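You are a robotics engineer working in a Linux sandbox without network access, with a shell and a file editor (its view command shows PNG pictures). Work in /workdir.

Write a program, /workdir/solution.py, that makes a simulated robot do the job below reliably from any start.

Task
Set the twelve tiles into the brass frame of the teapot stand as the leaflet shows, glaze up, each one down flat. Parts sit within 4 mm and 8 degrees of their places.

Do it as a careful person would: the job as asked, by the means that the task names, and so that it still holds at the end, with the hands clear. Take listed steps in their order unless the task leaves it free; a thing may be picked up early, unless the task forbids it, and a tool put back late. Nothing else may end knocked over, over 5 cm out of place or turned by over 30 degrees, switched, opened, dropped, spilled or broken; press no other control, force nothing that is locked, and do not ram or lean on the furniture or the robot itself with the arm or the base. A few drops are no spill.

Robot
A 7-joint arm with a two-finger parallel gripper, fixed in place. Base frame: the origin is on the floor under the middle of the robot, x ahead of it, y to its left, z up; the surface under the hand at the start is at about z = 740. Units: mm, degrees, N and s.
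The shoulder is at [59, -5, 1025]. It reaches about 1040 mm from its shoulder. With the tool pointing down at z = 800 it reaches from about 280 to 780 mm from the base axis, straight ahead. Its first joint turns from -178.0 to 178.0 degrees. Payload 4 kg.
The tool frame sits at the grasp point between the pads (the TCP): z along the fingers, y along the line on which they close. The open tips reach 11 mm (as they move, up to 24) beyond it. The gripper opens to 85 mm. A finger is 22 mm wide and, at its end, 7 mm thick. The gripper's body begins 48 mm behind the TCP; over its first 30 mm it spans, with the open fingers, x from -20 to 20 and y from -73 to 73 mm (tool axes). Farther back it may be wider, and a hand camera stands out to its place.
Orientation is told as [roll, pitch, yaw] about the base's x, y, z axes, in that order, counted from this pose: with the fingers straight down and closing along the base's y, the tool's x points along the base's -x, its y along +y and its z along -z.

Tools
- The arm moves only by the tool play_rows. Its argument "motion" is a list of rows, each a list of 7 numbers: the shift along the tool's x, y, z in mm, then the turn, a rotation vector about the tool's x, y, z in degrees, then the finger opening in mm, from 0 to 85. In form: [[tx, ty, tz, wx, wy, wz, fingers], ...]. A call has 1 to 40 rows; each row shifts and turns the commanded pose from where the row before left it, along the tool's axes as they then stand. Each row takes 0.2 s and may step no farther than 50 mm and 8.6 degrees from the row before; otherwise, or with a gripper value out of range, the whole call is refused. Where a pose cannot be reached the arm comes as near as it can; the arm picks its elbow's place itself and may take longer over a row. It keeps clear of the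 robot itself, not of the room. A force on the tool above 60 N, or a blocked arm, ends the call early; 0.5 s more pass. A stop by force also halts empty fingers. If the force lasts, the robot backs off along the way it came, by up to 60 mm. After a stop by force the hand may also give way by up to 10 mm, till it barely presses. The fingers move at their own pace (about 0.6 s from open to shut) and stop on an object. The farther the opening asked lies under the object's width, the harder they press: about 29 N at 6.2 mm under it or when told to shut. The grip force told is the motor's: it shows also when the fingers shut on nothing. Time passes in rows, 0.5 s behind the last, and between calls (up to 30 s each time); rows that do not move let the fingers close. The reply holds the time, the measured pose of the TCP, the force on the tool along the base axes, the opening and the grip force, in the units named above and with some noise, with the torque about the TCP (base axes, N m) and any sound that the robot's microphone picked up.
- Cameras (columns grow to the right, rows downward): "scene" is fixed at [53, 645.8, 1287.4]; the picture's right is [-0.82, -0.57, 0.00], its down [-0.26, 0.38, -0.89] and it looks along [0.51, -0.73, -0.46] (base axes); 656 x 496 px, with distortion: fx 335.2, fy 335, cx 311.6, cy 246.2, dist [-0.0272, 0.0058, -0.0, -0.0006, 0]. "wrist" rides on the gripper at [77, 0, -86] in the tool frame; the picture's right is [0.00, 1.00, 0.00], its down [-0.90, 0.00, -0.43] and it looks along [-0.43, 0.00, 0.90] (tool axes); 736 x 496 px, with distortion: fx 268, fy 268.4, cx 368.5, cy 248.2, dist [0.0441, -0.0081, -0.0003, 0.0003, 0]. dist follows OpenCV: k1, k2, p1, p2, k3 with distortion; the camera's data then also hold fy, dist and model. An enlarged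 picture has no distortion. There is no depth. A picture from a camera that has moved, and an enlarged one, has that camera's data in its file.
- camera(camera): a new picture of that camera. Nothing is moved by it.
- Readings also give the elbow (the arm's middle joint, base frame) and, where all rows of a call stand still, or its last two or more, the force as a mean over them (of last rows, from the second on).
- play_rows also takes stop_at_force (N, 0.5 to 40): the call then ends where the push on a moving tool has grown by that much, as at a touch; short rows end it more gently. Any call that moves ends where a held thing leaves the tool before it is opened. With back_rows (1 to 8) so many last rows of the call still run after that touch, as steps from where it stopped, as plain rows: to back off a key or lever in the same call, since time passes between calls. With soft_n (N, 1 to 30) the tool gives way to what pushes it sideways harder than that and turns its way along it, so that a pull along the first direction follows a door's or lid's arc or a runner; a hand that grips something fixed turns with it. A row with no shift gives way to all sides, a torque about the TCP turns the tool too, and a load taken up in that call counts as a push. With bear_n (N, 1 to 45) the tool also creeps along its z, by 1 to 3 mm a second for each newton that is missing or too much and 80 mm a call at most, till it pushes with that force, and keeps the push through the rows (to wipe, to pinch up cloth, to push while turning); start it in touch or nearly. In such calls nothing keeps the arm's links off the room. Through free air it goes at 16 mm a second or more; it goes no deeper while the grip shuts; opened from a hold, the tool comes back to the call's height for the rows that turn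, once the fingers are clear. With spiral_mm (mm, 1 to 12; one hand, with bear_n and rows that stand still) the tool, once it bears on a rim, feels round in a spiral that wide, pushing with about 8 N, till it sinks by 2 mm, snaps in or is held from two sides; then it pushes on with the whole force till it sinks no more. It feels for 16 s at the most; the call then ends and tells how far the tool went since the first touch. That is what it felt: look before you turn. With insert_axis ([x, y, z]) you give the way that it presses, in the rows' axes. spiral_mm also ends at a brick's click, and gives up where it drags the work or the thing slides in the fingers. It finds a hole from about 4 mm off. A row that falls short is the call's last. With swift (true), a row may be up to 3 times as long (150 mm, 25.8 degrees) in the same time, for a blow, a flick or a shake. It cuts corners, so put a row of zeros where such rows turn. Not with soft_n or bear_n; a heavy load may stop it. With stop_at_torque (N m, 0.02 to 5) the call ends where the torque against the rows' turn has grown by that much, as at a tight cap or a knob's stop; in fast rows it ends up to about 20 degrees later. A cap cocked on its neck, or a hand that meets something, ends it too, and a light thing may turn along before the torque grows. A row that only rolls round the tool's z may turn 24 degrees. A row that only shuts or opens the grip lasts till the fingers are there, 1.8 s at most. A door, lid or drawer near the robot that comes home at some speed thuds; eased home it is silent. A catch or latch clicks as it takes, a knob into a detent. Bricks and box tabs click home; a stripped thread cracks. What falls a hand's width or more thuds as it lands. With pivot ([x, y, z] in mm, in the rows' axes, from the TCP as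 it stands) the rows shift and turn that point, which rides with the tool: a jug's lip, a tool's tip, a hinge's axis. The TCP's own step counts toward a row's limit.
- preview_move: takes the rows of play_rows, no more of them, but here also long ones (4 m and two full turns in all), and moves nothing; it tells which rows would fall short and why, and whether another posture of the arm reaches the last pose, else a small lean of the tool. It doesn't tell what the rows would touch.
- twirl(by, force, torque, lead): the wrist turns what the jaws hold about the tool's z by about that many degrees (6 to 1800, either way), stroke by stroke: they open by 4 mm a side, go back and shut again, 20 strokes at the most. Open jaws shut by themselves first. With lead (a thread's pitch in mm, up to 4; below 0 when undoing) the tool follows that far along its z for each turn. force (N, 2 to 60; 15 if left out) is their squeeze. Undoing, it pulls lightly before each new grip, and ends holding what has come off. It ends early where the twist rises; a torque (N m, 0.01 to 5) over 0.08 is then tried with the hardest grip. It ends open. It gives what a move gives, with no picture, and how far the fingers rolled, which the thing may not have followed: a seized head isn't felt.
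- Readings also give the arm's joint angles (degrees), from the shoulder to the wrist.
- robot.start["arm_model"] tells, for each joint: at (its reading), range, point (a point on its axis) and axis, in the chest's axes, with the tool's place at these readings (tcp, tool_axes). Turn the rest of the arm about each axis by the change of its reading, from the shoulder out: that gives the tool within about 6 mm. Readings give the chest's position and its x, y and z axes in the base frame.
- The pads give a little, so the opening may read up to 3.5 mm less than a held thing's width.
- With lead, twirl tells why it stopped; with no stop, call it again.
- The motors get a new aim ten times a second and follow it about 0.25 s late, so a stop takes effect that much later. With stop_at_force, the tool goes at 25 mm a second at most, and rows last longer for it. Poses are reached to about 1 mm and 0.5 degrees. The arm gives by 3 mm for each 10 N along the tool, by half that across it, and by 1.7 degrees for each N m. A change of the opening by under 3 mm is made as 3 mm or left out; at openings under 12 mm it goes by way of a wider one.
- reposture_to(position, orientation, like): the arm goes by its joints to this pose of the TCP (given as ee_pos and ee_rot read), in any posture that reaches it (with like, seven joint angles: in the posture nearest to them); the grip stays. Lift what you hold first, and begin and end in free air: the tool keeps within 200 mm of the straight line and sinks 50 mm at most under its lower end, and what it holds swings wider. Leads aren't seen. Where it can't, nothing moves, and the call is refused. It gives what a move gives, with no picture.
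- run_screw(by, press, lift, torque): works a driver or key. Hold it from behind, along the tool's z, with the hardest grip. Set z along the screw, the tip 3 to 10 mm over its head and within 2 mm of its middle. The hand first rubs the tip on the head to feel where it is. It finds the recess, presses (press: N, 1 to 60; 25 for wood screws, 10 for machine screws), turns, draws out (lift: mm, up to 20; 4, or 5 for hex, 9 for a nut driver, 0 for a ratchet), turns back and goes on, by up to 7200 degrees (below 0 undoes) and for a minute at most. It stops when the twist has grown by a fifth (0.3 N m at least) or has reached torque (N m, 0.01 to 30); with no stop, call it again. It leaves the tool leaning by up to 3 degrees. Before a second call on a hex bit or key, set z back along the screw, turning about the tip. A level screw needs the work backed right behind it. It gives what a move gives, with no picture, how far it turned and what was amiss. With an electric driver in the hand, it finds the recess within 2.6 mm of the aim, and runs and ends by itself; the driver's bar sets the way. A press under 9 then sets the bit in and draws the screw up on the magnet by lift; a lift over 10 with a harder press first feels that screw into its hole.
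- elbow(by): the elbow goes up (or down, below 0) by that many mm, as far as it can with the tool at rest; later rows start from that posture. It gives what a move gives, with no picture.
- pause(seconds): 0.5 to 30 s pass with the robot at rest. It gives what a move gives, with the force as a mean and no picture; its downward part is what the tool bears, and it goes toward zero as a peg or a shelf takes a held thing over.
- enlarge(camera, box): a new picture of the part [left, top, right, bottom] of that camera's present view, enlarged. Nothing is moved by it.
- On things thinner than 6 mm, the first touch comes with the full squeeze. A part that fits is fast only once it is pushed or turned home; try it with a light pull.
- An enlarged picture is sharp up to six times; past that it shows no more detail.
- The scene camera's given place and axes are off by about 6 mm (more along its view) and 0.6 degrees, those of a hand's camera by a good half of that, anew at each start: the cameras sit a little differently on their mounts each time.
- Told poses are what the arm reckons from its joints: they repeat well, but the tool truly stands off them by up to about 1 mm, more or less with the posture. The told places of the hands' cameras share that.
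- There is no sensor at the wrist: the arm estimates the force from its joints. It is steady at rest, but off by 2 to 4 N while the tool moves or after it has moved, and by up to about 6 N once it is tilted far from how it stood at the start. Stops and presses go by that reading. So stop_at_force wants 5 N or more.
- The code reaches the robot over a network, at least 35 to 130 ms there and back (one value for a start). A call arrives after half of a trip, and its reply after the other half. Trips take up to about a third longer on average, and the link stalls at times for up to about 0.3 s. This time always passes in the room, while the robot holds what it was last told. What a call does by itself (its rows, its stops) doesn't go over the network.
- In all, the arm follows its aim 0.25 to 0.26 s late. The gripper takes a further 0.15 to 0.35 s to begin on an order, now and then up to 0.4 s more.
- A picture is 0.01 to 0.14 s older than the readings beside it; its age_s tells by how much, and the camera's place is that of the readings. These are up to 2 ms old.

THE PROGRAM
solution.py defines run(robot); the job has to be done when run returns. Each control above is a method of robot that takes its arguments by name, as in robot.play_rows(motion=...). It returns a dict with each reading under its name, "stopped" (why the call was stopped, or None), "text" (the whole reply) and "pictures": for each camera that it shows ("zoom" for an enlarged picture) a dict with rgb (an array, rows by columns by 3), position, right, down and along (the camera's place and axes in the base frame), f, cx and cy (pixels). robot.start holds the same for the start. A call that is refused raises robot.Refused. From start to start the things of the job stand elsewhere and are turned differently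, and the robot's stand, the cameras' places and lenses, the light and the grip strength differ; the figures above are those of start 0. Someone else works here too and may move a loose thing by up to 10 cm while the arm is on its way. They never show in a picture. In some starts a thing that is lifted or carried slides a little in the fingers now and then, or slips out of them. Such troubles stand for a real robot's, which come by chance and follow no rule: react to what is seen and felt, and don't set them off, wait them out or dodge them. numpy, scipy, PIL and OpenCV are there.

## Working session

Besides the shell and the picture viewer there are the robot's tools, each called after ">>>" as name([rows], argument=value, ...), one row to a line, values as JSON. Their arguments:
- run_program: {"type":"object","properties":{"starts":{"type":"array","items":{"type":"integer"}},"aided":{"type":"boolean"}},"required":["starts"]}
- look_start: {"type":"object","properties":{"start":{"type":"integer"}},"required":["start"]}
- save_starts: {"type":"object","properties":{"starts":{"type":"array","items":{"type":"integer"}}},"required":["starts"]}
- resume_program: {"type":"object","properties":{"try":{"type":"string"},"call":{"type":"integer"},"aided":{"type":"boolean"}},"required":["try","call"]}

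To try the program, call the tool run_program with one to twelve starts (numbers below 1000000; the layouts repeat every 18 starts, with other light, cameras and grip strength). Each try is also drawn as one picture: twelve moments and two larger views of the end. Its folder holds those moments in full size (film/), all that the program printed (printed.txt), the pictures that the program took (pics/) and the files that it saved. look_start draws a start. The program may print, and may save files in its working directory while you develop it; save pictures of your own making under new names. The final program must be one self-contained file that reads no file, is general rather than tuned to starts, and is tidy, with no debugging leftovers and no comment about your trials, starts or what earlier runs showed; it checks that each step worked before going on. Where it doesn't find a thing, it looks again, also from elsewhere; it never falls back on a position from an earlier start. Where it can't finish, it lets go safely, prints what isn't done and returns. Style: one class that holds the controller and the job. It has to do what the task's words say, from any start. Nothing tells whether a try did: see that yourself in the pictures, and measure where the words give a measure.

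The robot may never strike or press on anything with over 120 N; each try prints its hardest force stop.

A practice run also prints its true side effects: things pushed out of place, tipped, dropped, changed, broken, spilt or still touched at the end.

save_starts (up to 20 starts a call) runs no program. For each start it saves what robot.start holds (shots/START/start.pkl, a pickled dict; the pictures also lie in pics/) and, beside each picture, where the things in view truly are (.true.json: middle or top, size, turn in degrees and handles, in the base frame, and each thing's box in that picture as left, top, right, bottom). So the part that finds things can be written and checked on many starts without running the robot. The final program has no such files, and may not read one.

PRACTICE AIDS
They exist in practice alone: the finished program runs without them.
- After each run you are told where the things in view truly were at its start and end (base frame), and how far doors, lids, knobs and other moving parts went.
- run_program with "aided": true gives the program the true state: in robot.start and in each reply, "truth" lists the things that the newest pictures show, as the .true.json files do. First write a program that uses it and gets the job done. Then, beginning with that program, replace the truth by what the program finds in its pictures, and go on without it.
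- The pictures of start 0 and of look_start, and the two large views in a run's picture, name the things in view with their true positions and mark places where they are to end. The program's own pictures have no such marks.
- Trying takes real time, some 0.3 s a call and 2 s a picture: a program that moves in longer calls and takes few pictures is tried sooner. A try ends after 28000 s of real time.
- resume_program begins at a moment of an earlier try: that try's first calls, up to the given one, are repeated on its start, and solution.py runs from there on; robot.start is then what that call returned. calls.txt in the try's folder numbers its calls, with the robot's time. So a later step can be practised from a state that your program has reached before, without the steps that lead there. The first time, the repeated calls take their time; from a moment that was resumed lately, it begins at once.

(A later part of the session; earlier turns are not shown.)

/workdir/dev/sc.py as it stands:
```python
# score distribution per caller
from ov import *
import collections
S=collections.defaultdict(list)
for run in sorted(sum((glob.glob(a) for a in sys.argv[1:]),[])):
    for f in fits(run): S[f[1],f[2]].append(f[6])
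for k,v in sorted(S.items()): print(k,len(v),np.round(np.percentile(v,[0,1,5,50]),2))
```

```bash
cd /workdir && sed -n 296,465p src/f_job.py
```

```text
            fit(seen, [view], (3, 4, 0.7, 1.5))
            cameras.append(view.camera)
            sightings.append(turned_like(seen.pose, self.frame.pose))

        sight(0, 20, -60)
        sight(0, 20, 60)
        height = self.touch(np.r_[sightings[-1][:2, 3], max(sightings[-1][2, 3], self.frame.pose[2, 3])])
        for twist in (110, -110, 0):
            sight(twist, 0, 0)
        mount_error, place, disagreement = solve_mount(cameras, sightings, height)
        if disagreement > 2.0 or norm(mount_error[:3, 3]) > 25:
            raise RuntimeError("the views of the frame disagree")
        self.mount_error, self.table, self.calibrated = mount_error, height - FRAME, True
        self.put_frame(place)

    def missing(self, kind):
        """The colours of the tiles of a kind that are not yet found."""
        wanted = Counter(slot.colour for slot in SLOTS if slot.kind == kind)
        return list((wanted - Counter(tile.colour for tile in self.tiles)).elements())

    def is_new(self, tile):
        return tile.colour in self.missing(tile.kind) and all(
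            spacing(tile, other) > 14 for other in self.tiles if other.kind == tile.kind)

    def spot_tiles(self, centre, half):
        """Adds the tiles that a picture of a level rectangle shows."""
        view = self.look(np.r_[centre, self.table + 18], half)
        for kind, least in (("star", 0.35), ("edge", 0.5), ("corner", 0.42)):
            colours, found = self.missing(kind), []
            for _, place in candidates(view, kind, centre, half, self.table + 18, least)[:40] if colours else []:
                tile = new_thing(kind, place)
                if len(found) < 10 and glaze_colour(tile, view, [self.leaflet]) in colours:
                    fit(tile, [view], (2, 3, 0.5, 4), [self.leaflet])
                    tile.colour = glaze_colour(tile, view, [self.leaflet])
                    found.append(tile)
            for tile in sorted(found, key=lambda tile: -tile.score):
                if tile.score > 0.83 and self.is_new(tile) and share_seen(tile, view, [self.leaflet]) > 0.85:
                    tile.pose = self.resting_pose(tile.pose)
                    fit(tile, [view], (1.5, 0.05, 0.05, 1), [self.leaflet])
                    self.tiles.append(tile)

    def tell_fallen(self, tile, views):
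        """How a tile that fits two views lies, and which colour it has; None if it is no tile."""
        level = new_thing(tile.kind, self.resting_pose(tile.pose))
        if misfit(tile, level.pose) < 5 and fit(level, views, (1.5, 0.05, 0.05, 2)) > tile.score - 0.04:
            tile = level
        wanted = self.missing(tile.kind)
        colours = [glaze_colour(tile, view, []) for view in (views if stands(tile) else views[:1])]
        tile.colour = next((colour for colour in colours if colour in wanted), None)
        if not tile.colour and tile.kind != "star":
            if not toppled(tile) and colours[0] in CLAY:
                tile = turned_over(tile)
                fit(tile, views, (1.5, 2, 6, 3))
            if toppled(tile) and tile.score > 0.8:
                tile.colour = wanted[0]
        room = min(gap(body(tile), 0, self.things()), body(tile)[:, 2].min() - self.table)
        return tile if tile.score > 0.7 and abs(room) < 3 and self.is_new(tile) else None

    def spot_fallen(self, point, kinds):
        """Adds the tiles round a point that two close views show, however they lie."""
        centre, views = np.r_[point, self.table + 12], []
        for twist, lean in ((0, 25), (-60 if self.bearing(point) < 0 else 60, 0)):
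            self.go_and_face(centre, 250, twist, lean)
            views.append(self.look(centre, (90, 90)))
        grid = point + np.dstack(np.mgrid[-75:76:3, -75:76:3])
        spots = np.dstack([grid, np.apply_along_axis(self.floor_at, 2, grid)])
        for kind in filter(self.missing, kinds):
            for guess in find_fallen(views, kind, spots):
                if self.missing(kind) and (tile := self.tell_fallen(guess, views)):
                    self.tiles.append(tile)

    def find_tiles(self):
        """Seeks the tiles that are not yet set: where one may have fallen, strip by strip, then from close by."""
        odd = [tile for tile in self.tiles if not tile.slot and (tile is self.handled or tilt_of(tile.pose) > 8)]
        self.tiles = [tile for tile in self.tiles if tile.slot]
        for tile in odd:
            with suppress(RuntimeError):
                self.spot_fallen(tile.pose[:2, 3], [tile.kind])
        for x, y in ((520, 90), (520, -260), (520, 440), (620, 265), (620, -85), (500, 540), (500, -450)):
            if len(self.tiles) < len(SLOTS):
                self.travel(self.viewpoint(x, y, 320))
            for ahead in (140, 320, -40):
                if len(self.tiles) < len(SLOTS):
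                    self.spot_tiles((x + ahead, y), (135, 215))
        middle = (self.handled or self.frame).pose[:2, 3]
        cells = np.array(list(itertools.product((520, 650, 780), range(-400, 650, 130))))
        for cell in sorted(cells, key=lambda cell: norm(cell - middle))[:9 if self.handled else None]:
            if len(self.tiles) < len(SLOTS):
                with suppress(RuntimeError):
                    self.spot_fallen(cell, GRIPS)

    # ---- planning

    def grips(self, tile, leans):
        """The ways in which the tile can be taken as it lies, with what each costs."""
        for grip, flipped, lean in itertools.product(grips_for(tile), (0, 1), leans):
            for depth in grip.depths:
                on_tile = grip_pose(grip, flipped, lean, depth)
                tool, landed = tile.pose @ on_tile, grip.landing @ on_tile
                lands_low = tilt_of(landed @ DOWN) > 56 or landed[2, 0] < -0.5
                if lands_low or not self.can_stand(tool, 40):
                    continue
                play = next((play for play in (12, 6) if self.finger_gap(tool, grip.width + play, tile) > 1.2), 0)
                if play:
                    blind = grip.holds == "limb" and not flipped
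                    bite = depth - (grip.holds != "tip") * 11 * abs(np.sin(np.radians(lean)))
                    failures = sum(norm(step_of(inv(failed) @ tool)) < 20 for failed in self.failed_grips)
                    cost = grip.cost + abs(lean) - 2 * min(depth, 10.5) - play + abs(self.posture(tool)[5]) / 15
                    yield Record(on_tile=on_tile, width=grip.width, opening=grip.width + play, landing=grip.landing,
                                 cost=cost + 8 * max(5.5 - bite, 0) + 40 * blind + 25 * failures)

    def release_height(self, tool, width, tile):
        """How far over its place a tile has to be let go, for the fingers to stay clear."""
        points = apply(tool, np.r_[finger_points(width), finger_points(width + RELEASE)])
        return rise_to_clear(points, 0.5, [self.frame, *(other for other in self.tiles if other is not tile)])

    def pocket(self, slot):
        """The roomiest pose for a star in its slot, its narrowest joint, and the tile that crowds it most."""
        seat = self.frame.pose @ slot.seat
        border = [tile for tile in self.tiles if tile.slot and tile.kind != "star" and apart(tile.pose, seat) < 50]
        steps = np.array([[x, y, 0, 0, 0, turn] for x, y, turn in
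                          itertools.product(np.linspace(-1.6, 1.6, 17), np.linspace(-1.6, 1.6, 17), (-1, 0, 1))])
        widths = joints(seat @ pose_of(steps), [self.frame, *border]).min(0)
        best = np.argmax(widths - 0.1 * norm(steps, axis=1))
        crowder = border[np.argmin(joints(seat, border))] if border else None
        return Record(seat=slot.seat @ pose_of(steps[best]), joint=widths[best], crowder=crowder)

    def plan_setting(self, tile, slots):
        """The best grip and slot for setting a tile straight from where it lies; or None."""
        best = None
        for grip in sorted(self.grips(tile, (0, 5, -5, 10, -10, 15, -15, 20)), key=lambda grip: grip.cost):
            for slot in (slot for slot in slots if slot.colour == tile.colour):
                for seat in seats(slot):
                    tool = self.frame.pose @ seat @ grip.on_tile
                    cost = grip.cost + abs(self.posture(tool)[5]) / 10
                    if (best is None or cost < best.cost) and self.can_stand(tool, 45, 2):
                        drop = self.release_height(tool, grip.width, tile)
                        cost += 3 * drop
                        if drop < 10 and (best is None or cost < best.cost):
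                            best = Record(grip=grip, slot=slot, seat=seat, cost=cost)
        return best

    def free_places(self, tile):
        """Level places in the trays with room round them for the tile, the roomiest first."""
        places = []
        for tray, x, y in itertools.product(self.trays, range(-75, 76, 15), range(-90, 91, 15)):
            place = tray.pose @ pose(x, y, TILE - TRAY_DEPTH)
            room = gap(raised(place, -TILE)[None, :3, 3], 0, [t for t in self.tiles if t is not tile])
            room = min(room, 109 - abs(x), 119 - abs(y)) - tile.shape.radius
            if room > 4 and norm(place[:2, 3] - self.shoulder[:2]) < 690:
                places.append((min(room, 25) - apart(place, tile.pose) / 50, place))
        return [place for _, place in sorted(places, key=lambda entry: -entry[0])]

    def plan_parking(self, tile, grip, slots):
        """A place to put a tile down with this grip, from where it can be set; or None."""
        for place, yaw in itertools.product(self.free_places(tile)[:25], range(0, 360, 20)):
            parked = place @ pose(yaw=yaw)
            tool = parked @ grip.landing @ grip.on_tile
            if (abs(self.posture(tool)[5]) > 100 or not self.can_stand(tool, 40, 2)
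                    or self.finger_gap(tool, grip.width + RELEASE, tile) < 2):
                continue
            sweep = [tool, *tipping(tile, parked, tool)] if stands(tile) else []
            if any(self.finger_gap(stop, TIPPING, tile) < 2 for stop in sweep):
                continue
            before, tile.pose = tile.pose, parked
            plan = self.plan_setting(tile, slots)
            tile.pose = before
            if plan and plan.cost < 30:
                return parked
        return None
```

>>> run_program(starts=[114,116,110,118], aided=true)

```text
start 114: the program ran to its end; ended at 558 s after 342 calls; force stops 0; side effects: none; picture: runs/027_start114/film.png
truly, at the start (base frame, mm): brass tile frame middle [637.0, 119.0, 752.0], turned 180.0 degrees; black corner tile middle [835.0, -250.0, 747.0], turned 43.0 degrees; teal edge tile middle [663.0, -185.0, 751.0], turned 79.0 degrees; blue star tile middle [584.0, -188.0, 751.0], turned 83.0 degrees; black corner tile middle [730.0, 305.0, 751.0], turned 87.0 degrees; teal edge tile middle [663.0, 305.0, 751.0], turned 78.0 degrees; white star tile middle [584.0, 302.0, 751.0], turned 80.0 degrees; black corner tile middle [727.0, -81.0, 751.0], turned 97.0 degrees; teal edge tile middle [663.0, -85.0, 751.0], turned 98.0 degrees; yellow star tile middle [584.0, -82.0, 751.0], turned 102.0 degrees; black corner tile middle [709.0, 387.0, 751.0], turned -19.0 degrees; teal edge tile middle [663.0, 407.0, 751.0], turned 91.0 degrees; red star tile middle [584.0, 408.0, 751.0], turned 82.0 degrees; tile leaflet middle [385.0, 134.0, 873.0], turned 96.0 degrees; brown tile tray middle [650.0, 355.0, 745.0], turned 90.0 degrees
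truly, at the end (base frame, mm): brass tile frame middle [637.0, 119.0, 752.0], turned 180.0 degrees; black corner tile middle [590.0, 167.0, 756.0], turned -90.0 degrees; teal edge tile middle [638.0, 167.0, 756.0], turned 179.0 degrees; blue star tile middle [670.0, 88.0, 756.0], turned 135.0 degrees; black corner tile middle [686.0, 71.0, 756.0], turned 90.0 degrees; teal edge tile middle [638.0, 71.0, 756.0], turned 0.0 degrees; white star tile middle [668.0, 150.0, 756.0], turned 88.0 degrees; black corner tile middle [686.0, 167.0, 756.0], turned 180.0 degrees; teal edge tile middle [686.0, 119.0, 756.0], turned 90.0 degrees; yellow star tile middle [607.0, 151.0, 756.0], turned 134.0 degrees; black corner tile middle [590.0, 72.0, 756.0], turned 0.0 degrees; teal edge tile middle [590.0, 119.0, 756.0], turned -90.0 degrees; red star tile middle [607.0, 88.0, 756.0], turned 90.0 degrees; tile leaflet middle [385.0, 134.0, 873.0], turned 96.0 degrees; brown tile tray middle [650.0, 355.0, 745.0], turned 90.0 degrees; grey tile tray middle [650.0, -135.0, 745.0], turned 90.0 degrees
Looking again: the tile is not seen in the fingers.
All twelve tiles are set.
calls 342 robot 558s real 640s

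start 116: the program ran to its end; ended at 470 s after 287 calls; force stops 0; side effects: none; picture: runs/027_start116/film.png
truly, at the start (base frame, mm): brass tile frame middle [619.0, -21.0, 752.0], turned -87.0 degrees; black corner tile middle [519.0, 341.0, 751.0], turned -85.0 degrees; teal edge tile middle [594.0, 299.0, 751.0], turned -99.0 degrees; blue star tile middle [673.0, 306.0, 751.0], turned -95.0 degrees; black corner tile middle [520.0, -206.0, 751.0], turned -93.0 degrees; teal edge tile middle [587.0, -205.0, 751.0], turned -102.0 degrees; white star tile middle [666.0, -202.0, 751.0], turned -100.0 degrees; black corner tile middle [534.0, 193.0, 751.0], turned -80.0 degrees; teal edge tile middle [598.0, 199.0, 751.0], turned -79.0 degrees; yellow star tile middle [677.0, 200.0, 751.0], turned -76.0 degrees; black corner tile middle [448.0, -356.0, 747.0], turned 96.0 degrees; teal edge tile middle [587.0, -308.0, 751.0], turned -89.0 degrees; red star tile middle [666.0, -308.0, 751.0], turned -98.0 degrees; brown tile tray middle [600.0, -255.0, 745.0], turned -90.0 degrees
truly, at the end (base frame, mm): brass tile frame middle [619.0, -21.0, 752.0], turned -87.0 degrees; black corner tile middle [665.0, 30.0, 756.0], turned -177.0 degrees; teal edge tile middle [571.0, -22.0, 756.0], turned -88.0 degrees; blue star tile middle [587.0, 8.0, 756.0], turned -133.0 degrees; black corner tile middle [570.0, 25.0, 756.0], turned -88.0 degrees; teal edge tile middle [667.0, -18.0, 756.0], turned 93.0 degrees; white star tile middle [590.0, -53.0, 756.0], turned -88.0 degrees; black corner tile middle [574.0, -69.0, 756.0], turned 3.0 degrees; teal edge tile middle [620.0, -68.0, 756.0], turned 2.0 degrees; yellow star tile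 middle [651.0, -51.0, 756.0], turned -134.0 degrees; black corner tile middle [669.0, -67.0, 756.0], turned 93.0 degrees; teal edge tile middle [617.0, 27.0, 756.0], turned -178.0 degrees; red star tile middle [649.0, 12.0, 756.0], turned -87.0 degrees; brown tile tray middle [600.0, -255.0, 745.0], turned -90.0 degrees; tile leaflet middle [871.0, -4.0, 873.0], turned -86.0 degrees; grey tile tray middle [609.0, 250.0, 745.0], turned -88.0 degrees
All twelve tiles are set.
calls 287 robot 470s real 503s

start 110: the program ran to its end; ended at 455 s after 289 calls; force stops 0; side effects: none; picture: runs/027_start110/film.png
truly, at the start (base frame, mm): brass tile frame middle [602.0, 169.0, 752.0], turned 76.0 degrees; black corner tile middle [718.0, -85.0, 751.0], turned 22.0 degrees; teal edge tile middle [663.0, -135.0, 751.0], turned 79.0 degrees; blue star tile middle [584.0, -138.0, 751.0], turned 83.0 degrees; black corner tile middle [742.0, 347.0, 751.0], turned 83.0 degrees; teal edge tile middle [676.0, 351.0, 751.0], turned 74.0 degrees; white star tile middle [597.0, 353.0, 751.0], turned 77.0 degrees; black corner tile middle [727.0, -31.0, 751.0], turned 97.0 degrees; teal edge tile middle [663.0, -35.0, 751.0], turned 98.0 degrees; yellow star tile middle [584.0, -32.0, 751.0], turned 102.0 degrees; black corner tile middle [756.0, 480.0, 751.0], turned -90.0 degrees; teal edge tile middle [682.0, 453.0, 751.0], turned 87.0 degrees; red star tile middle [603.0, 459.0, 751.0], turned 78.0 degrees; tile leaflet middle [382.0, 164.0, 873.0], turned 91.0 degrees
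truly, at the end (base frame, mm): brass tile frame middle [602.0, 169.0, 752.0], turned 76.0 degrees; black corner tile middle [544.0, 134.0, 756.0], turned -15.0 degrees; teal edge tile middle [611.0, 215.0, 756.0], turned 168.0 degrees; blue star tile middle [625.0, 131.0, 756.0], turned 121.0 degrees; black corner tile middle [636.0, 111.0, 756.0], turned 75.0 degrees; teal edge tile middle [591.0, 122.0, 756.0], turned -14.0 degrees; white star tile middle [638.0, 193.0, 756.0], turned 33.0 degrees; black corner tile middle [660.0, 203.0, 756.0], turned 166.0 degrees; teal edge tile middle [648.0, 157.0, 756.0], turned 76.0 degrees; yellow star tile middle [578.0, 206.0, 756.0], turned 121.0 degrees; black corner tile middle [567.0, 226.0, 756.0], turned -104.0 degrees; teal edge tile middle [555.0, 180.0, 756.0], turned -104.0 degrees; red star tile middle [564.0, 146.0, 756.0], turned 34.0 degrees; tile leaflet middle [382.0, 164.0, 873.0], turned 91.0 degrees; grey tile tray middle [650.0, -85.0, 745.0], turned 90.0 degrees; brown tile tray middle [666.0, 402.0, 745.0], turned 86.0 degrees
All twelve tiles are set.
calls 289 robot 455s real 483s

start 118: the program ran to its end; ended at 459 s after 301 calls; force stops 0; side effects: none; picture: runs/027_start118/film.png
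truly, at the start (base frame, mm): brass tile frame middle [624.0, 163.0, 752.0], turned 111.0 degrees; black corner tile middle [728.0, -245.0, 747.0], turned 127.0 degrees; teal edge tile middle [663.0, -135.0, 751.0], turned 79.0 degrees; blue star tile middle [584.0, -138.0, 751.0], turned 83.0 degrees; black corner tile middle [723.0, 356.0, 751.0], turned 88.0 degrees; teal edge tile middle [657.0, 354.0, 751.0], turned 79.0 degrees; white star tile middle [578.0, 349.0, 751.0], turned 82.0 degrees; black corner tile middle [727.0, -31.0, 751.0], turned 97.0 degrees; teal edge tile middle [663.0, -35.0, 751.0], turned 98.0 degrees; yellow star tile middle [584.0, -32.0, 751.0], turned 102.0 degrees; black corner tile middle [810.0, 539.0, 747.0], turned 173.0 degrees; teal edge tile middle [654.0, 457.0, 751.0], turned 92.0 degrees; red star tile middle [576.0, 455.0, 751.0], turned 83.0 degrees; tile leaflet middle [385.0, 181.0, 873.0], turned 91.0 degrees; brown tile tray middle [643.0, 404.0, 745.0], turned 91.0 degrees; grey tile tray middle [650.0, -85.0, 745.0], turned 90.0 degrees
truly, at the end (base frame, mm): brass tile frame middle [624.0, 163.0, 752.0], turned 111.0 degrees; black corner tile middle [651.0, 225.0, 756.0], turned -159.0 degrees; teal edge tile middle [641.0, 118.0, 756.0], turned 21.0 degrees; blue star tile middle [663.0, 145.0, 756.0], turned 111.0 degrees; black corner tile middle [597.0, 102.0, 756.0], turned 22.0 degrees; teal edge tile middle [606.0, 208.0, 756.0], turned -159.0 degrees; white star tile middle [643.0, 204.0, 756.0], turned 66.0 degrees; black corner tile middle [686.0, 136.0, 756.0], turned 111.0 degrees; teal edge tile middle [668.0, 181.0, 756.0], turned 111.0 degrees; yellow star tile middle [582.0, 182.0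, 756.0], turned 112.0 degrees; black corner tile middle [562.0, 190.0, 756.0], turned -68.0 degrees; teal edge tile middle [580.0, 146.0, 756.0], turned -69.0 degrees; red star tile middle [607.0, 123.0, 756.0], turned 22.0 degrees; tile leaflet middle [385.0, 181.0, 873.0], turned 91.0 degrees; grey tile tray middle [650.0, -85.0, 745.0], turned 90.0 degrees; brown tile tray middle [643.0, 404.0, 745.0], turned 91.0 degrees
All twelve tiles are set.
calls 301 robot 459s real 493s
```

```bash
cd /workdir && cat dev/sum.sh dev/lg.sh; ls runs/027_start114; grep -n -i "not seen\|trouble\|Looking" runs/027_start114/log.txt | head; python3 dev/sc.py 'runs/027*'
```

```text
#!/bin/sh
# dev/sum.sh RUNPREFIX [pattern]
for d in /workdir/runs/$1*; do echo "== $d"; grep -h "${2:-TOOK\|TROUBLE\|PARKED\|Trace\|Error}" $d/log.txt | cut -c1-${3:-150}; grep CHECK $d/log.txt | tail -1 | cut -c1-260; done
#!/bin/sh
# dev/lg.sh RUN from to
awk -v a=$2 -v b=$3 '{n=substr($1,2)+0; if(n>=a&&n<=b)print}' /workdir/runs/$1*/log.txt | grep -v "${4:-drift}" | sed 's/ q \[.*el [0-9]*//; s/play_rows/P/' | cut -c1-${5:-165}
calls.txt
ff320star.pkl
film
film.png
fits.pkl
log.txt
pics
printed.txt
solution.py
v005.pkl
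v007.pkl
v009.pkl
v011.pkl
v013.pkl
v015.pkl
v023.pkl
v025.pkl
v027.pkl
v032.pkl
v034.pkl
v035.pkl
v036.pkl
v038.pkl
v039.pkl
v040.pkl
v042.pkl
v044.pkl
v050.pkl
v051.pkl
v057.pkl
v065.pkl
v069.pkl
v075.pkl
v076.pkl
v081.pkl
v087.pkl
v089.pkl
v095.pkl
v096.pkl
v102.pkl
v110.pkl
v114.pkl
v120.pkl
v127.pkl
v135.pkl
v136.pkl
v139.pkl
v145.pkl
v147.pkl
v153.pkl
v154.pkl
v157.pkl
v164.pkl
v166.pkl
v172.pkl
v173.pkl
v180.pkl
v189.pkl
v191.pkl
v197.pkl
v198.pkl
v201.pkl
v206.pkl
v208.pkl
v216.pkl
v217.pkl
v221.pkl
v226.pkl
v228.pkl
v234.pkl
v235.pkl
v240.pkl
v245.pkl
v253.pkl
v255.pkl
v261.pkl
v262.pkl
v266.pkl
v271.pkl
v273.pkl
v279.pkl
v280.pkl
v284.pkl
v289.pkl
v291.pkl
v297.pkl
v298.pkl
v302.pkl
v314.pkl
v316.pkl
v318.pkl
v320.pkl
v322.pkl
v324.pkl
v330.pkl
v331.pkl
v336.pkl
v341.pkl
637:[302 458s] TROUBLE in insert the tile is not seen in the fingers
('<lambda>', 'frame') 174 [0.4  0.47 0.53 0.91]
('find_fallen', 'star') 167 [0.39 0.39 0.4  0.46]
('find_furniture', 'tray') 97 [0.6  0.65 0.68 0.88]
('inspectF', 'star') 2 [0.93 0.93 0.93 0.93]
('inspectL', 'corner') 176 [0.9  0.93 0.94 0.97]
('inspectL', 'edge') 112 [0.9  0.91 0.92 0.95]
('inspectL', 'star') 44 [0.92 0.92 0.92 0.95]
('see_frame', 'frame') 99 [0.85 0.86 0.87 0.95]
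('see_heldF', 'corner') 35 [0.87 0.87 0.9  0.98]
('see_heldF', 'edge') 32 [0.89 0.9  0.94 0.97]
('see_heldF', 'star') 40 [0.8  0.8  0.81 0.9 ]
('see_heldL', 'corner') 35 [0.81 0.82 0.87 0.96]
('see_heldL', 'edge') 32 [0.86 0.88 0.92 0.95]
('see_heldL', 'star') 34 [0.6  0.62 0.66 0.9 ]
('sight', 'frame') 20 [0.89 0.9  0.92 0.97]
('spot_tiles', 'corner') 245 [0.39 0.45 0.49 0.6 ]
('spot_tiles', 'edge') 38 [0.96 0.96 0.96 0.98]
('spot_tiles', 'star') 34 [0.93 0.93 0.93 0.97]
('takeL', 'corner') 19 [0.87 0.87 0.87 0.98]
('takeL', 'edge') 16 [0.94 0.94 0.94 0.95]
('takeL', 'star') 17 [0.84 0.85 0.87 0.93]
('tell_fallen', 'star') 1 [0.75 0.75 0.75 0.75]
```

```bash
cd /workdir && cat src/z_dev.py; cat dev/ov2.py; cat dev/fin.py
```

```text
# ======== development logging only ========
import time as _time, pickle as _pickle, traceback as _tb, sys as _sys
np.set_printoptions(suppress=True, linewidth=200, precision=2)
_log = open("log.txt", "w"); _S = Record(n=0, me=None, t0=_time.time(), view=0)
def log(*a):
    print(f"[{_S.n} {_S.me.reading['time'] if _S.me else 0:.0f}s]", *[' '.join(str(x).split()) for x in a], file=_log, flush=True)
def _p(T): return f"({T[0,3]:.2f} {T[1,3]:.2f} {T[2,3]:.2f} y{yaw_of(T):.1f} t{tilt_of(T):.1f})"
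class _Robot:
    def __init__(s, r): s._r = r; s.start = r.start; s.Refused = r.Refused
    def __getattr__(s, name):
        f = getattr(s._r, name)
        def call(**kw):
            _S.n += 1; t = _time.time()
            r = f(**kw)
            if "ee_pos" in r:
                log(name, len(kw.get("motion", [])), "F" if "stop_at_force" in kw else "", r["ee_pos"], r["ee_rot"], "w", r["grip_width"], "f", r["force"], "q", np.round(r["joint angles"]).astype(int), "el", round(r["elbow"][2]), r["stopped"] or "", [k + ':' + str(r[k]) for k in r if 'sound' in k or 'heard' in k] or "", f"{_time.time()-t:.1f}")
            elif "truth" in r: _S.truth = r["truth"]
            return r
        return call
_fit0, _view0 = fit, make_view
def make_view(picture, mount_error, opening):
    v = _view0(picture, mount_error, opening); v.n = _S.n
    me = _S.me
    _pickle.dump(dict(pic={k: x for k, x in picture.items() if k != 'rgb'}, mount=mount_error, opening=opening, table=me.table, held=me.held and me.held.kind, hold=me.hold, tool=me.tool,
                      things=[(t.kind, t.colour, t.pose, bool(t.slot)) for t in me.things()]), open(f"v{_S.n:03d}.pkl", "wb"))
    return v
def fit(thing, view, doubt, others=()):
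    before = thing.pose; s = _fit0(thing, view, doubt, others)
    who = _sys._getframe(1).f_code.co_name
    if who == "refit": who = _sys._getframe(2).f_code.co_name + ("L" if doubt[1] < .1 else "F")
    if who not in ("evidence", "spot_tiles", "find_fallen", "tell_fallen", "<lambda>"):
        rel = ""
        if _S.me.frame is not None and thing.kind in GRIPS and apart(thing.pose, _S.me.frame.pose) < 90:
            T = min((_S.me.frame.pose @ q for sl in SLOTS if sl.kind == thing.kind for q in seats(sl)), key=lambda T: misfit(thing, T))
            rel = f"SEAT {step_of(inv(T) @ thing.pose)}"
        log("   fit", who, thing.kind, f"{s:.2f}", _p(thing.pose), "d", step_of(inv(before) @ thing.pose), rel)
    if who not in ("evidence",):
        _pickle.dump((_S.n, who, thing.kind, before, doubt, thing.pose, s), _S.fits); _S.fits.flush()
    return s
_S.fits = open("fits.pkl", "wb")
def _wrap(name, after):
    f = getattr(TileSetter, name)
    def g(self, *a, **k):
        t = _time.time()
        try: r = f(self, *a, **k)
        except RuntimeError as e:
            if not hasattr(e, "said"): log("TROUBLE in", name, e); e.said = 1
            raise
        after(self, a, r, _time.time() - t); return r
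    setattr(TileSetter, name, g)
_wrap("find_furniture", lambda s, a, r, t: log("FURNITURE", [(x.kind, _p(x.pose)) for x in [s.frame, s.leaflet, *s.trays]]))
_wrap("calibrate", lambda s, a, r, t: log("CAL", step_of(s.mount_error), s.table, _p(s.frame.pose)))
_wrap("find_tiles", lambda s, a, r, t: log("TILES", len(s.tiles), [(x.colour, _p(x.pose), round(float(x.score), 2)) for x in s.tiles if not x.slot]))
_wrap("take", lambda s, a, r, t: log("TOOK", a[0].colour, _p(a[0].pose), "grip", a[1].width, f"cost {a[1].cost:.0f} lean {tilt_of(a[1].on_tile @ DOWN):.0f}", "hold", s.hold[:3, 3]))
_wrap("plan_push", lambda s, a, r, t: log("PUSHPLAN", _p(a[0].pose), r and (_p(r.start), _p(r.end), r.room)))
_wrap("tell_fallen", lambda s, a, r, t: r and log("TOLD", r.colour, _p(r.pose), f"{r.score:.2f}"))
_wrap("park", lambda s, a, r, t: log("PARKED", _p(a[0])))
_wrap("insert", lambda s, a, r, t: None)
_ff = find_fallen
def find_fallen(views, kind, spots):
    t = _time.time(); _pickle.dump((kind, spots), open(f"ff{_S.n:03d}{kind}.pkl", "wb")); r = _ff(views, kind, spots)
    log("FALLEN", kind, [(_p(x.pose), round(float(x.score), 2)) for x in r], f"{_time.time()-t:.0f}s"); return r
_wrap("work", lambda s, a, r, t: None)
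_wrap("survey", lambda s, a, r, t: None)
_wrap("touch", lambda s, a, r, t: log("TOUCH", a[0], r))
_wrap("make_room", lambda s, a, r, t: r and log("NUDGED"))
def _off(s, t):
    q = min((q for sl in SLOTS if sl.kind == t.kind for q in seats(sl)), key=lambda q: misfit(t, s.frame.pose @ q)); L = inv(s.frame.pose) @ t.pose
    return f"{t.kind[0]}{'' if t.slot else '!'}{L[0,3]-q[0,3]:+.1f}{L[1,3]-q[1,3]:+.1f}/{t.score:.2f}"
_wrap("inspect", lambda s, a, r, t: log("CHECK", sum(bool(x.slot) for x in s.tiles), *[_off(s, x) for x in s.tiles if apart(x.pose, s.frame.pose) < 75], "J", *[f"{s.pocket(sl).joint:.1f}" for sl in STEPS[-1] if s.is_empty(sl)]))
_follow = TileSetter.follow
def follow(self, poses, **o):
    r = _follow(self, poses, **o)
    log("      drift", step_of(inv(poses[-1]) @ self.tool))
    return r
TileSetter.follow = follow
def run(robot):
    _S.me = None
    me = TileSetter(_Robot(robot)); _S.me = me
    if "STOP_AFTER" in globals():
        _i = me.inspect
        def insp():
            _i()
            if sum(bool(t.slot) for t in me.tiles) >= STOP_AFTER: raise SystemExit
        me.inspect = insp
    try: me.run()
    except SystemExit: print("dev stop")
    except Exception:
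        log(_tb.format_exc()); print(_tb.format_exc()[-700:])
    print(f"calls {_S.n} robot {me.reading['time']:.0f}s real {_time.time()-_S.t0:.0f}s")
# python3 dev/ov2.py cols RUN:n[:k] ... overlays of fit k (default last) on that call's picture
from ov import *
ims=[]; cols=int(sys.argv[1])
for a in sys.argv[2:]:
    a=a.split(':'); run=glob.glob(f'runs/{a[0]}')[0]; n=int(a[1]); v,T,d=load(run,n); f=[x for x in fits(run) if x[0]==n]
    if len(a)>2 and a[2]=='x' or not f: th=[]
    else: f=f[int(a[2]) if len(a)>2 else -1]; th=[new_thing(f[2],f[5])]
    im=draw(v,th,1.0); cv2.putText(im,':'.join(a)+(f' {f[6]:.2f}' if th else ''),(8,20),0,.6,(0,255,0),2); ims.append(im)
mont(ims,'my/m1.png',cols,min(736,1950//cols))
# views from the pictures of a run of the final build
from lib import *
import json
def fview(f,mount=np.eye(4),opening=85):
    d=json.load(open(f[:-4]+'.json')); d=dict(d); d['rgb']=cv2.imread(f)[...,::-1]
    if 'f' not in d: d['f']=d['fx']
    return make_view(d,mount,opening)
def zooms(run): return sorted(glob.glob(f'runs/{run}/pics/*zoom.png'))
```

```bash
cd /workdir && dev/lg.sh 027_start114 284 342 drift 200; python3 dev/ov2.py 3 027_start114:291 027_start114:297 027_start114:298 027_start114:302:0 027_start114:302:1 027_start114:318:x
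```

```text
[284 433s] fit see_heldL star 0.93 (670.47 150.92 771.63 y44.9 t0.1) d [-0.35 0.42 0.01 0.02 0.01 0.04] SEAT [ 1.29 -0.42 7.01 0.09 -0.1 0.03]
[284 433s] fit see_heldF star 0.95 (671.24 151.20 772.77 y44.8 t0.2) d [0.39 0.07 1.15 0.13 0.02 0. ] SEAT [ 2.04 -0.77 8.15 0.2 -0.09 -0.01]
[285 433s] P 3  [670.8, 151.2, 785.6] [-0.2, 0.1, -157.9] w 62.4 f [-0.1, 0.0, -1.5]   2.7
[286 434s] P 4  [670.5, 150.9, 797.5] [-0.2, 0.1, -157.9] w 62.4 f [0.4, -0.5, 0.5]   1.5
[287 436s] P 3  [671.6, 150.7, 825.8] [-0.2, 0.2, -157.9] w 85.3 f [0.2, -0.9, -2.0]   0.8
[288 437s] P 5  [606.7, 111.5, 819.4] [0.0, 25.0, -168.4] w 85.3 f [1.2, -1.1, -0.8]   1.1
[289 439s] fit see_frame frame 0.91 (636.84 119.12 764.12 y89.9 t0.1) d [ 0.03 1.03 -0.5 -0. 0.12 0.07] 
[289 439s] fit inspectL star 0.93 (606.80 151.52 764.13 y43.6 t0.0) d [-0.1 -0.04 0.01 0.01 -0. 0.13] SEAT [ 1.6 -0.12 0.01 0.01 -0. -1.26]
[289 439s] fit inspectL edge 0.96 (685.24 118.91 764.13 y89.9 t0.0) d [-0.03 -0.13 0. -0. -0. -0.09] SEAT [-0.13 -1.16 0. -0. -0. -0.04]
[289 439s] fit inspectL corner 0.98 (685.71 166.95 764.12 y180.0 t0.0) d [-0.1 0.03 0. -0. 0. 0.12] SEAT [-1.2 -0.31 0. -0. 0. 0.05]
[289 439s] fit inspectL star 0.93 (669.71 87.60 764.12 y89.5 t0.0) d [-0.09 0.01 0. -0. 0. 0.01] SEAT [-0.17 -1.63 0. -0. 0. -0.42]
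[289 439s] fit inspectL edge 0.96 (637.42 166.88 764.12 y179.1 t0.0) d [ 1.87 0.08 0. -0. 0. -1.66] SEAT [-0.51 -0.51 0. -0. 0. -0.84]
[289 439s] fit inspectL corner 0.94 (589.10 167.08 764.12 y-89.5 t0.0) d [ 0.12 -0.03 0. -0. 0. 0.01] SEAT [-0.29 -0.21 0. -0. 0. 0.55]
[289 439s] fit inspectL star 0.95 (667.40 150.47 764.13 y43.3 t0.0) d [-2.49 1.84 0.01 0.01 -0.01 -1.52] SEAT [-0.49 0.62 0.01 0.01 -0.01 -1.56]
[289 439s] fit inspectL edge 0.95 (637.07 71.09 764.13 y-0.2 t0.0) d [-0.06 -0.08 0.01 -0. -0. 0.06] SEAT [ 0.31 -0.78 0.01 -0. -0. -0.07]
[289 439s] fit inspectL edge 0.91 (589.03 118.76 764.13 y-89.6 t0.0) d [ 0.1 -0.01 0.01 -0. 0. 0. ] SEAT [ 0.44 -0.56 0.01 -0. 0. 0.45]
[289 439s] fit inspectL corner 0.94 (589.35 72.41 764.12 y0.0 t0.0) d [ 0.02 -0.12 0. 0. 0. 0.04] SEAT [0.19 0.81 0. 0. 0. 0.12]
[289 439s] fit inspectL corner 0.98 (685.45 71.10 764.12 y89.8 t0.0) d [-0.07 0.03 0. -0. 0. 0.04] SEAT [-0.34 -1.1 0. -0. 0. -0.14]
[289 439s] CHECK 11 s+1.0-1.2/0.93 e-0.1-1.2/0.96 c+0.3-1.2/0.98 s-0.2-1.6/0.93 e+0.5-0.5/0.96 c+0.3+0.2/0.94 s+0.1+0.8/0.95 e-0.8-0.3/0.95 e-0.4+0.6/0.91 c+0.8-0.2/0.94 c-0.3-1.1/0.98 J 1.0
[290 439s] P 11  [583.2, 408.1, 807.0] [0.1, -0.3, -120.6] w 67.2 f [1.4, -1.7, -0.4]   3.2
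[291 444s] fit takeL star 0.92 (583.74 408.04 759.19 y37.1 t0.0) d [ 0.19 -0.24 -0.01 -0. -0. 0.03] 
[292 444s] P 2  [583.0, 407.9, 789.0] [0.1, -0.1, -120.5] w 67.2 f [0.0, -1.4, -0.7]   0.8
[293 445s] P 7 F [583.1, 407.9, 772.6] [0.1, -0.2, -120.1] w 67.2 f [0.9, -0.4, -0.4]   1.3
[294 447s] P 3  [583.0, 408.0, 772.8] [0.2, -0.2, -120.1] w 55.6 f [1.1, -0.9, -0.1]   3.0
[294 449s] TOOK red (583.74 408.04 759.19 y37.1 t0.0) grip 55.0 cost -23 lean 0 hold [ 0.46 0.58 13.61]
[295 449s] P 4  [583.4, 408.6, 800.6] [0.1, -0.1, -120.1] w 55.6 f [-0.1, -0.5, -1.2]   1.7
[296 450s] P 13  [605.1, 88.3, 799.1] [0.2, -0.4, -157.2] w 55.6 f [-0.8, -0.4, -0.4]   3.6
[297 454s] fit see_frame frame 0.90 (637.30 118.96 764.18 y89.9 t0.1) d [-0.16 -0.47 0.06 -0.09 0.06 0.02] 
[298 454s] fit see_heldL star 0.60 (605.88 88.68 785.49 y0.5 t0.2) d [ 0.21 0.82 0.01 -0.02 0.01 0.54] SEAT [-0.08 0.98 21.31 -0.1 0.2 0.61]
[298 454s] fit see_heldF star 0.80 (605.78 88.66 784.54 y0.1 t3.7) d [ 0.11 0.8 -0.95 -2.13 2.78 0.21] SEAT [-0.18 0.96 20.35 -2.21 2.96 0.28]
[298 454s] fit see_heldF star 0.81 (605.74 88.71 784.52 y0.3 t3.8) d [ 0.07 0.85 -0.96 -2.37 2.75 0.35] SEAT [-0.22 1. 20.34 -2.45 2.93 0.41]
[298 454s] fit see_heldF star 0.80 (605.77 88.66 784.52 y0.2 t3.7) d [ 0.03 -0.05 -0. 0.22 0.05 -0.12] SEAT [-0.19 0.96 20.34 -2.23 2.98 0.28]
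[299 454s] P 3 F [604.1, 86.8, 795.4] [-0.6, 3.1, -157.5] w 55.6 f [0.1, -0.3, -2.5]   2.0
[300 455s] P 4 F [604.4, 87.2, 795.1] [-1.0, 3.5, -157.5] w 55.6 f [0.0, -1.4, -1.6]   1.5
[301 457s] P 5 F [604.5, 86.4, 784.8] [-1.0, 3.5, -157.5] w 55.6 f [-0.2, -1.4, 0.1]   2.0
[302 458s] fit see_heldL star 0.74 (605.72 87.25 770.34 y-0.0 t0.4) d [-0.26 -0.17 0.01 0.01 0.04 0.05] SEAT [-0.24 -0.45 6.15 0.41 -0.13 0.07]
[302 458s] fit see_heldF star 0.83 (605.87 87.14 770.39 y-0.3 t1.4) d [-0.11 -0.28 0.07 0.28 1.36 -0.24] SEAT [-0.09 -0.56 6.21 0.68 1.19 -0.22]
[302 458s] fit see_heldF star 0.83 (605.86 87.14 770.38 y-0.3 t1.4) d [-0.11 -0.28 0.06 0.29 1.37 -0.24] SEAT [-0.1 -0.57 6.2 0.69 1.2 -0.22]
[302 458s] fit see_heldF star 0.83 (605.86 87.14 770.38 y-0.3 t1.4) d [-0. -0. -0.01 0. 0. -0. ] SEAT [-0.1 -0.57 6.2 0.69 1.2 -0.22]
[302 458s] TROUBLE in insert the tile is not seen in the fingers
[303 458s] P 3  [604.4, 87.0, 802.0] [-0.6, 3.1, -157.6] w 55.6 f [0.9, 0.4, -1.7]   2.0
[304 460s] P 13  [583.8, 408.1, 803.3] [0.1, 0.0, -120.5] w 55.6 f [0.0, -0.8, -0.4]   3.8
[305 463s] P 12 F [584.8, 408.1, 773.1] [0.2, 0.1, -120.6] w 55.6 f [0.6, -1.6, 3.5]   3.5
[306 466s] P 3  [584.8, 408.1, 773.1] [0.1, 0.1, -120.5] w 62.4 f [0.0, -1.2, -0.1]   2.1
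[307 468s] P 4  [583.8, 408.0, 782.6] [0.1, 0.1, -120.5] w 62.4 f [0.2, -0.6, 0.4]   1.7
[308 470s] P 3  [584.7, 407.9, 810.2] [0.2, 0.1, -120.6] w 85.3 f [0.1, -1.2, -1.6]   1.2
[309 471s] P 3  [584.2, 407.8, 849.6] [0.1, 0.1, -120.6] w 85.3 f [0.1, -0.3, -0.5]   1.1
[310 472s] P 12  [421.9, 68.9, 1119.5] [0.0, 0.0, -147.3] w 85.3 f [-0.7, -1.0, -1.3]   2.6
[311 475s] P 2  [421.9, 69.0, 1119.5] [0.0, 0.0, -147.3] w 85.3 f [-0.5, -1.1, -1.7]   0.9
[312 476s] reposture_to 0  [400.5, 89.9, 1120.7] [-0.2, 25.5, 179.8] w 85.3 f [1.8, 0.7, -1.3]   3.5
[313 480s] P 3  [400.5, 89.9, 1120.7] [-0.2, 25.5, 179.8] w 85.3 f [1.7, 0.7, -1.2]   1.0
[314 481s] fit find_furniture tray 0.92 (648.91 -133.42 751.63 y89.8 t0.3) d [ 1.58 1.09 0.41 0.2 0.16 -0.21] 
[314 481s] fit find_furniture tray 0.91 (648.98 -133.67 751.22 y89.9 t0.0) d [-0.25 -0.07 0. 0. 0. 0.07] 
[314 481s] fit find_furniture tray 0.93 (647.29 352.49 747.97 y90.0 t0.2) d [-1.51 -0.29 -3.25 0.17 -0.06 -0.02] 
[314 481s] fit find_furniture tray 0.74 (648.62 350.81 751.22 y89.8 t0.0) d [-1.68 -1.33 0. -0.01 0.01 -0.2 ] 
[315 481s] P 4  [519.4, 89.7, 1059.1] [0.2, 25.5, -180.0] w 85.3 f [1.6, 0.3, -1.2]   7.6
[316 490s] fit find_furniture tray 0.94 (648.26 353.97 752.18 y89.8 t0.0) d [-0.03 1.74 0.97 -0.01 -0.01 -0.17] 
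[316 490s] fit find_furniture tray 0.93 (648.52 354.57 751.23 y89.8 t0.0) d [ 0.6 -0.25 0.01 -0. -0. -0.01] 
[316 490s] fit find_furniture tray 0.91 (649.38 -134.22 749.38 y89.8 t0.7) d [ 0.78 -2.38 -1.84 0.35 0.55 -0.2 ] 
[316 490s] fit find_furniture tray 0.83 (648.17 -133.57 751.21 y90.0 t0.0) d [ 0.65 1.21 -0. 0. 0. 0.23] 
[316 490s] FURNITURE [('frame', '(636.72 119.43 764.22 y90.0 t0.0)'), ('leaflet', '(384.65 135.08 746.18 y95.7 t0.1)'), ('tray', '(648.52 354.57 751.23 y89.8 t0.0)'), ('tray', '(648.98 -133.67 751.22 
[317 490s] P 10  [559.5, 390.1, 891.2] [-0.1, 25.0, -142.0] w 85.3 f [-0.1, -1.2, -1.1]   3.4
[319 493s] P 10  [580.6, 439.3, 891.3] [0.1, -0.2, -81.9] w 85.3 f [0.7, -1.0, -1.5]   2.7
[320 496s] FALLEN star [('(584.65 408.43 757.41 y-143.4 t0.2)', 0.93), ('(578.20 474.00 775.13 y-169.3 t101.7)', 0.55), ('(578.01 473.99 775.11 y179.1 t101.7)', 0.54), ('(636.60 473.39 772.54 y160.3 t
[320 496s] TOLD red (584.65 408.43 757.41 y-143.4 t0.2) 0.93
[320 496s] TILES 12 [('red', '(584.65 408.43 757.41 y-143.4 t0.2)', 0.93)]
[321 496s] P 14  [605.6, 112.9, 819.3] [0.0, 25.0, -168.2] w 85.3 f [1.2, 1.5, -1.7]   27.1
[322 530s] fit see_frame frame 0.90 (636.78 118.53 764.29 y89.8 t0.1) d [-0.9 -0.05 0.07 -0.03 0.06 -0.18] 
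[322 530s] fit inspectL star 0.93 (606.77 151.00 764.29 y43.6 t0.0) d [-0.01 0.04 0.01 0.01 -0. 0.05] SEAT [ 1.59 -0.08 0.01 0.01 -0. -1.21]
[322 530s] fit inspectL edge 0.95 (685.18 118.22 764.29 y89.8 t0.0) d [-0. 0. 0. -0. -0. 0.02] SEAT [-0.14 -1.16 0. -0. -0. -0.02]
[322 530s] fit inspectL corner 0.97 (685.74 166.32 764.29 y179.9 t0.0) d [ 0. -0.06 0. -0. 0. 0.03] SEAT [-1.19 -0.37 0. -0. 0. 0.08]
[322 530s] fit inspectL star 0.93 (669.60 86.98 764.29 y89.4 t0.0) d [ 0.04 -0. 0. -0. 0. -0. ] SEAT [-0.13 -1.63 0. -0. 0. -0.42]
[322 530s] fit inspectL edge 0.96 (637.42 166.33 764.29 y178.9 t0.0) d [ 0.03 -0.05 0. -0. 0. -0. ] SEAT [-0.48 -0.56 0. -0. 0. -0.85]
[322 530s] fit inspectL corner 0.95 (589.15 166.64 764.29 y-89.8 t0.0) d [-0.06 0.01 0. -0. 0. -0.13] SEAT [-0.34 -0.2 0. -0. 0. 0.42]
[322 530s] fit inspectL star 0.95 (667.40 149.85 764.29 y43.2 t0.0) d [ 0.03 0.03 0.01 0.01 -0.01 0.01] SEAT [-0.46 0.65 0.01 0. -0.01 -1.55]
[322 530s] fit inspectL edge 0.95 (636.89 70.45 764.29 y-0.1 t0.0) d [-0.03 -0.04 0.01 -0. -0. 0.16] SEAT [ 0.29 -0.83 0.01 -0. -0. 0.09]
[322 530s] fit inspectL edge 0.91 (588.95 118.28 764.29 y-89.8 t0.0) d [-0.02 -0.02 0.01 -0. 0. 0. ] SEAT [ 0.42 -0.57 0.01 -0. 0. 0.45]
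[322 530s] fit inspectL corner 0.93 (589.19 71.96 764.29 y-0.0 t0.0) d [-0.01 0.06 0. 0. 0. 0.04] SEAT [0.19 0.86 0. 0. 0. 0.16]
[322 530s] fit inspectL corner 0.98 (685.30 70.45 764.29 y89.6 t0.0) d [ 0.04 0. 0. -0. 0. -0.05] SEAT [-0.31 -1.1 0. -0. 0. -0.19]
[322 530s] CHECK 11 s+1.1-1.2/0.93 e-0.1-1.2/0.95 c+0.4-1.2/0.97 s-0.1-1.6/0.93 e+0.6-0.5/0.96 c+0.3+0.2/0.95 s+0.1+0.8/0.95 e-0.8-0.3/0.95 e-0.4+0.6/0.91 c+0.9-0.2/0.93 c-0.3-1.1/0.98 J 1.0
[323 530s] P 9  [584.2, 408.5, 806.9] [0.6, -0.1, -165.7] w 67.2 f [-0.1, -0.5, -1.3]   3.6
[324 534s] fit takeL star 0.87 (584.13 408.46 757.41 y-143.3 t0.2) d [ 0.4 -0.33 0.01 -0.02 0.01 0.09] 
[325 534s] P 2  [584.1, 407.8, 787.1] [0.1, -0.2, -165.7] w 67.2 f [0.7, -0.6, -0.4]   1.1
[326 535s] P 7 F [584.2, 409.0, 770.8] [0.5, 0.2, -165.7] w 67.2 f [0.2, -0.8, -0.5]   1.8
[327 537s] P 3  [584.2, 409.1, 771.1] [0.5, 0.2, -165.7] w 55.6 f [0.4, -0.4, -0.4]   1.6
[327 538s] TOOK red (584.13 408.46 757.41 y-143.3 t0.2) grip 55.0 cost -22 lean 0 hold [-0.27 0.49 13.69]
[328 538s] P 4  [584.2, 408.8, 800.8] [0.5, 0.2, -165.7] w 55.6 f [0.8, -1.7, -1.1]   1.5
[329 540s] P 13  [604.1, 88.4, 800.6] [0.2, 0.2, -158.0] w 55.6 f [0.8, -1.6, -2.1]   3.3
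[330 543s] fit see_frame frame 0.90 (637.19 119.07 764.13 y89.9 t0.1) d [ 0.55 -0.41 -0.15 -0.1 0.02 0.13] 
[331 543s] fit see_heldL star 0.87 (603.47 88.07 786.93 y-135.5 t0.1) d [ 0.27 -0.62 0.02 -0.03 -0.02 0.1 ] SEAT [ 1.51 -1.86 22.79 -0.09 0.06 -0.4 ]
[331 543s] fit see_heldF star 0.90 (604.57 88.45 788.51 y-135.6 t0.4) d [-0.78 -0.12 1.6 -0.32 -0.11 0.01] SEAT [ 0.46 -1.36 24.38 -0.38 -0.03 -0.49]
[332 543s] P 4 F [604.4, 88.6, 792.5] [0.6, 0.5, -157.5] w 55.6 f [-0.1, -0.3, -1.7]   1.6
[333 545s] P 4 F [604.9, 88.1, 792.3] [0.6, 0.5, -157.5] w 55.6 f [0.4, -0.5, -2.4]   1.3
[334 546s] P 4 F [605.2, 88.0, 793.4] [0.6, 0.5, -157.5] w 55.6 f [1.5, -0.9, -1.4]   1.3
[335 548s] P 4 F [604.9, 87.3, 785.0] [0.6, 0.5, -157.5] w 55.6 f [0.2, -1.1, -1.0]   1.3
[336 549s] fit see_heldL star 0.91 (605.54 87.27 772.92 y-135.1 t0.1) d [-0.04 0.09 0. 0.01 0. -0.05] SEAT [ 0.6 0.17 8.79 0.11 0.09 -0.04]
[336 549s] fit see_heldF star 0.91 (605.66 87.32 773.10 y-135.1 t0.2) d [-0.16 0.13 0.19 0.1 0.03 -0.02] SEAT [ 0.48 0.22 8.97 0.2 0.13 -0.01]
[337 549s] P 3  [605.1, 87.7, 784.6] [0.3, 0.3, -157.5] w 62.4 f [-0.1, -1.7, -0.9]   1.7
[338 551s] P 4  [604.8, 87.4, 797.4] [0.3, 0.4, -157.5] w 62.4 f [1.0, 0.6, -0.3]   0.8
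[339 552s] P 3  [605.8, 88.1, 824.9] [0.3, 0.4, -157.5] w 85.3 f [0.1, -1.7, -1.1]   0.8
[340 554s] P 5  [606.2, 112.4, 818.6] [0.0, 25.1, -168.3] w 85.3 f [0.0, -0.1, 0.4]   0.9
[341 555s] fit see_frame frame 0.95 (636.60 118.97 764.30 y89.9 t0.1) d [-0.11 0.59 0.17 -0.06 0.07 0.02] 
[341 555s] fit inspectL star 0.94 (606.61 151.41 764.31 y43.7 t0.0) d [ 0.1 -0.03 0.01 0.01 -0. -0.04] SEAT [ 1.69 -0.11 0.01 0.01 -0. -1.25]
[341 555s] fit inspectL edge 0.95 (685.05 118.82 764.31 y89.9 t0.0) d [ 0.04 -0.05 0.01 -0. -0. -0. ] SEAT [-0.1 -1.2 0.01 -0. -0. -0.02]
[341 555s] fit inspectL corner 0.97 (685.50 166.89 764.30 y-180.0 t0.0) d [-0.06 0. 0. -0. 0. 0.01] SEAT [-1.25 -0.37 0. -0. 0. 0.09]
[341 555s] fit inspectL star 0.93 (669.55 87.55 764.30 y89.5 t0.0) d [ 0.04 -0.04 0. -0. 0. -0.03] SEAT [-0.09 -1.68 0. -0. 0. -0.45]
[341 555s] fit inspectL edge 0.97 (637.22 166.80 764.30 y179.1 t0.0) d [-0.09 -0.02 0. -0. 0. -0.03] SEAT [-0.57 -0.58 0. -0. 0. -0.88]
[341 555s] fit inspectL corner 0.94 (588.94 167.03 764.30 y-89.6 t0.0) d [-0.07 0.1 0. -0. 0. -0.01] SEAT [-0.42 -0.11 0. -0. 0. 0.41]
[341 555s] fit inspectL star 0.95 (667.21 150.40 764.31 y43.4 t0.0) d [ 0.06 -0.02 0.01 0. -0.01 -0.02] SEAT [-0.4 0.63 0.01 0. -0.01 -1.57]
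[341 555s] fit inspectL edge 0.94 (636.83 70.95 764.31 y-0.0 t0.0) d [-0. 0.06 0.01 -0. -0. -0.06] SEAT [ 0.28 -0.76 0.01 -0. -0. 0.03]
[341 555s] fit inspectL edge 0.93 (588.87 118.66 764.31 y-89.6 t0.0) d [-0.06 0.09 0.01 -0. 0. 0. ] SEAT [ 0.35 -0.48 0.01 -0. 0. 0.45]
[341 555s] fit inspectL corner 0.97 (588.92 71.51 764.31 y-0.1 t0.0) d [-0.22 -0.77 0. -0. 0. -0.22] SEAT [-0.03 0.1 0. -0. 0. -0.06]
[341 555s] fit inspectL corner 0.98 (685.31 71.04 764.30 y89.8 t0.0) d [ 0.03 -0.06 0. -0. 0. 0.03] SEAT [-0.28 -1.15 0. -0. 0. -0.16]
[341 555s] fit inspectL star 0.92 (606.14 88.16 764.30 y-135.2 t0.0) d [-1.05 -0.22 0. 0. -0. -0.07] SEAT [-0.94 0.28 0. 0. -0. -0.13]
[341 555s] fit inspectF star 0.93 (606.17 88.24 764.51 y-135.1 t0.9) d [-1.13 -0.25 0.21 0.72 -0.47 0.03] SEAT [-1.02 0.25 0.21 0.72 -0.47 -0.03]
[341 555s] CHECK 12 s+1.1-1.3/0.94 e-0.1-1.2/0.95 c+0.4-1.3/0.97 s-0.1-1.7/0.93 e+0.6-0.6/0.97 c+0.4+0.1/0.94 s+0.2+0.7/0.95 e-0.8-0.3/0.94 e-0.4+0.5/0.93 c+0.1+0.0/0.97 c-0.3-1.2/0.98 s+0.5-0.9/0.92 
[342 555s] P 3  [606.1, 113.4, 850.8] [0.0, 25.1, -168.2] w 85.3 f [0.1, 0.7, -0.4]   1.6
```

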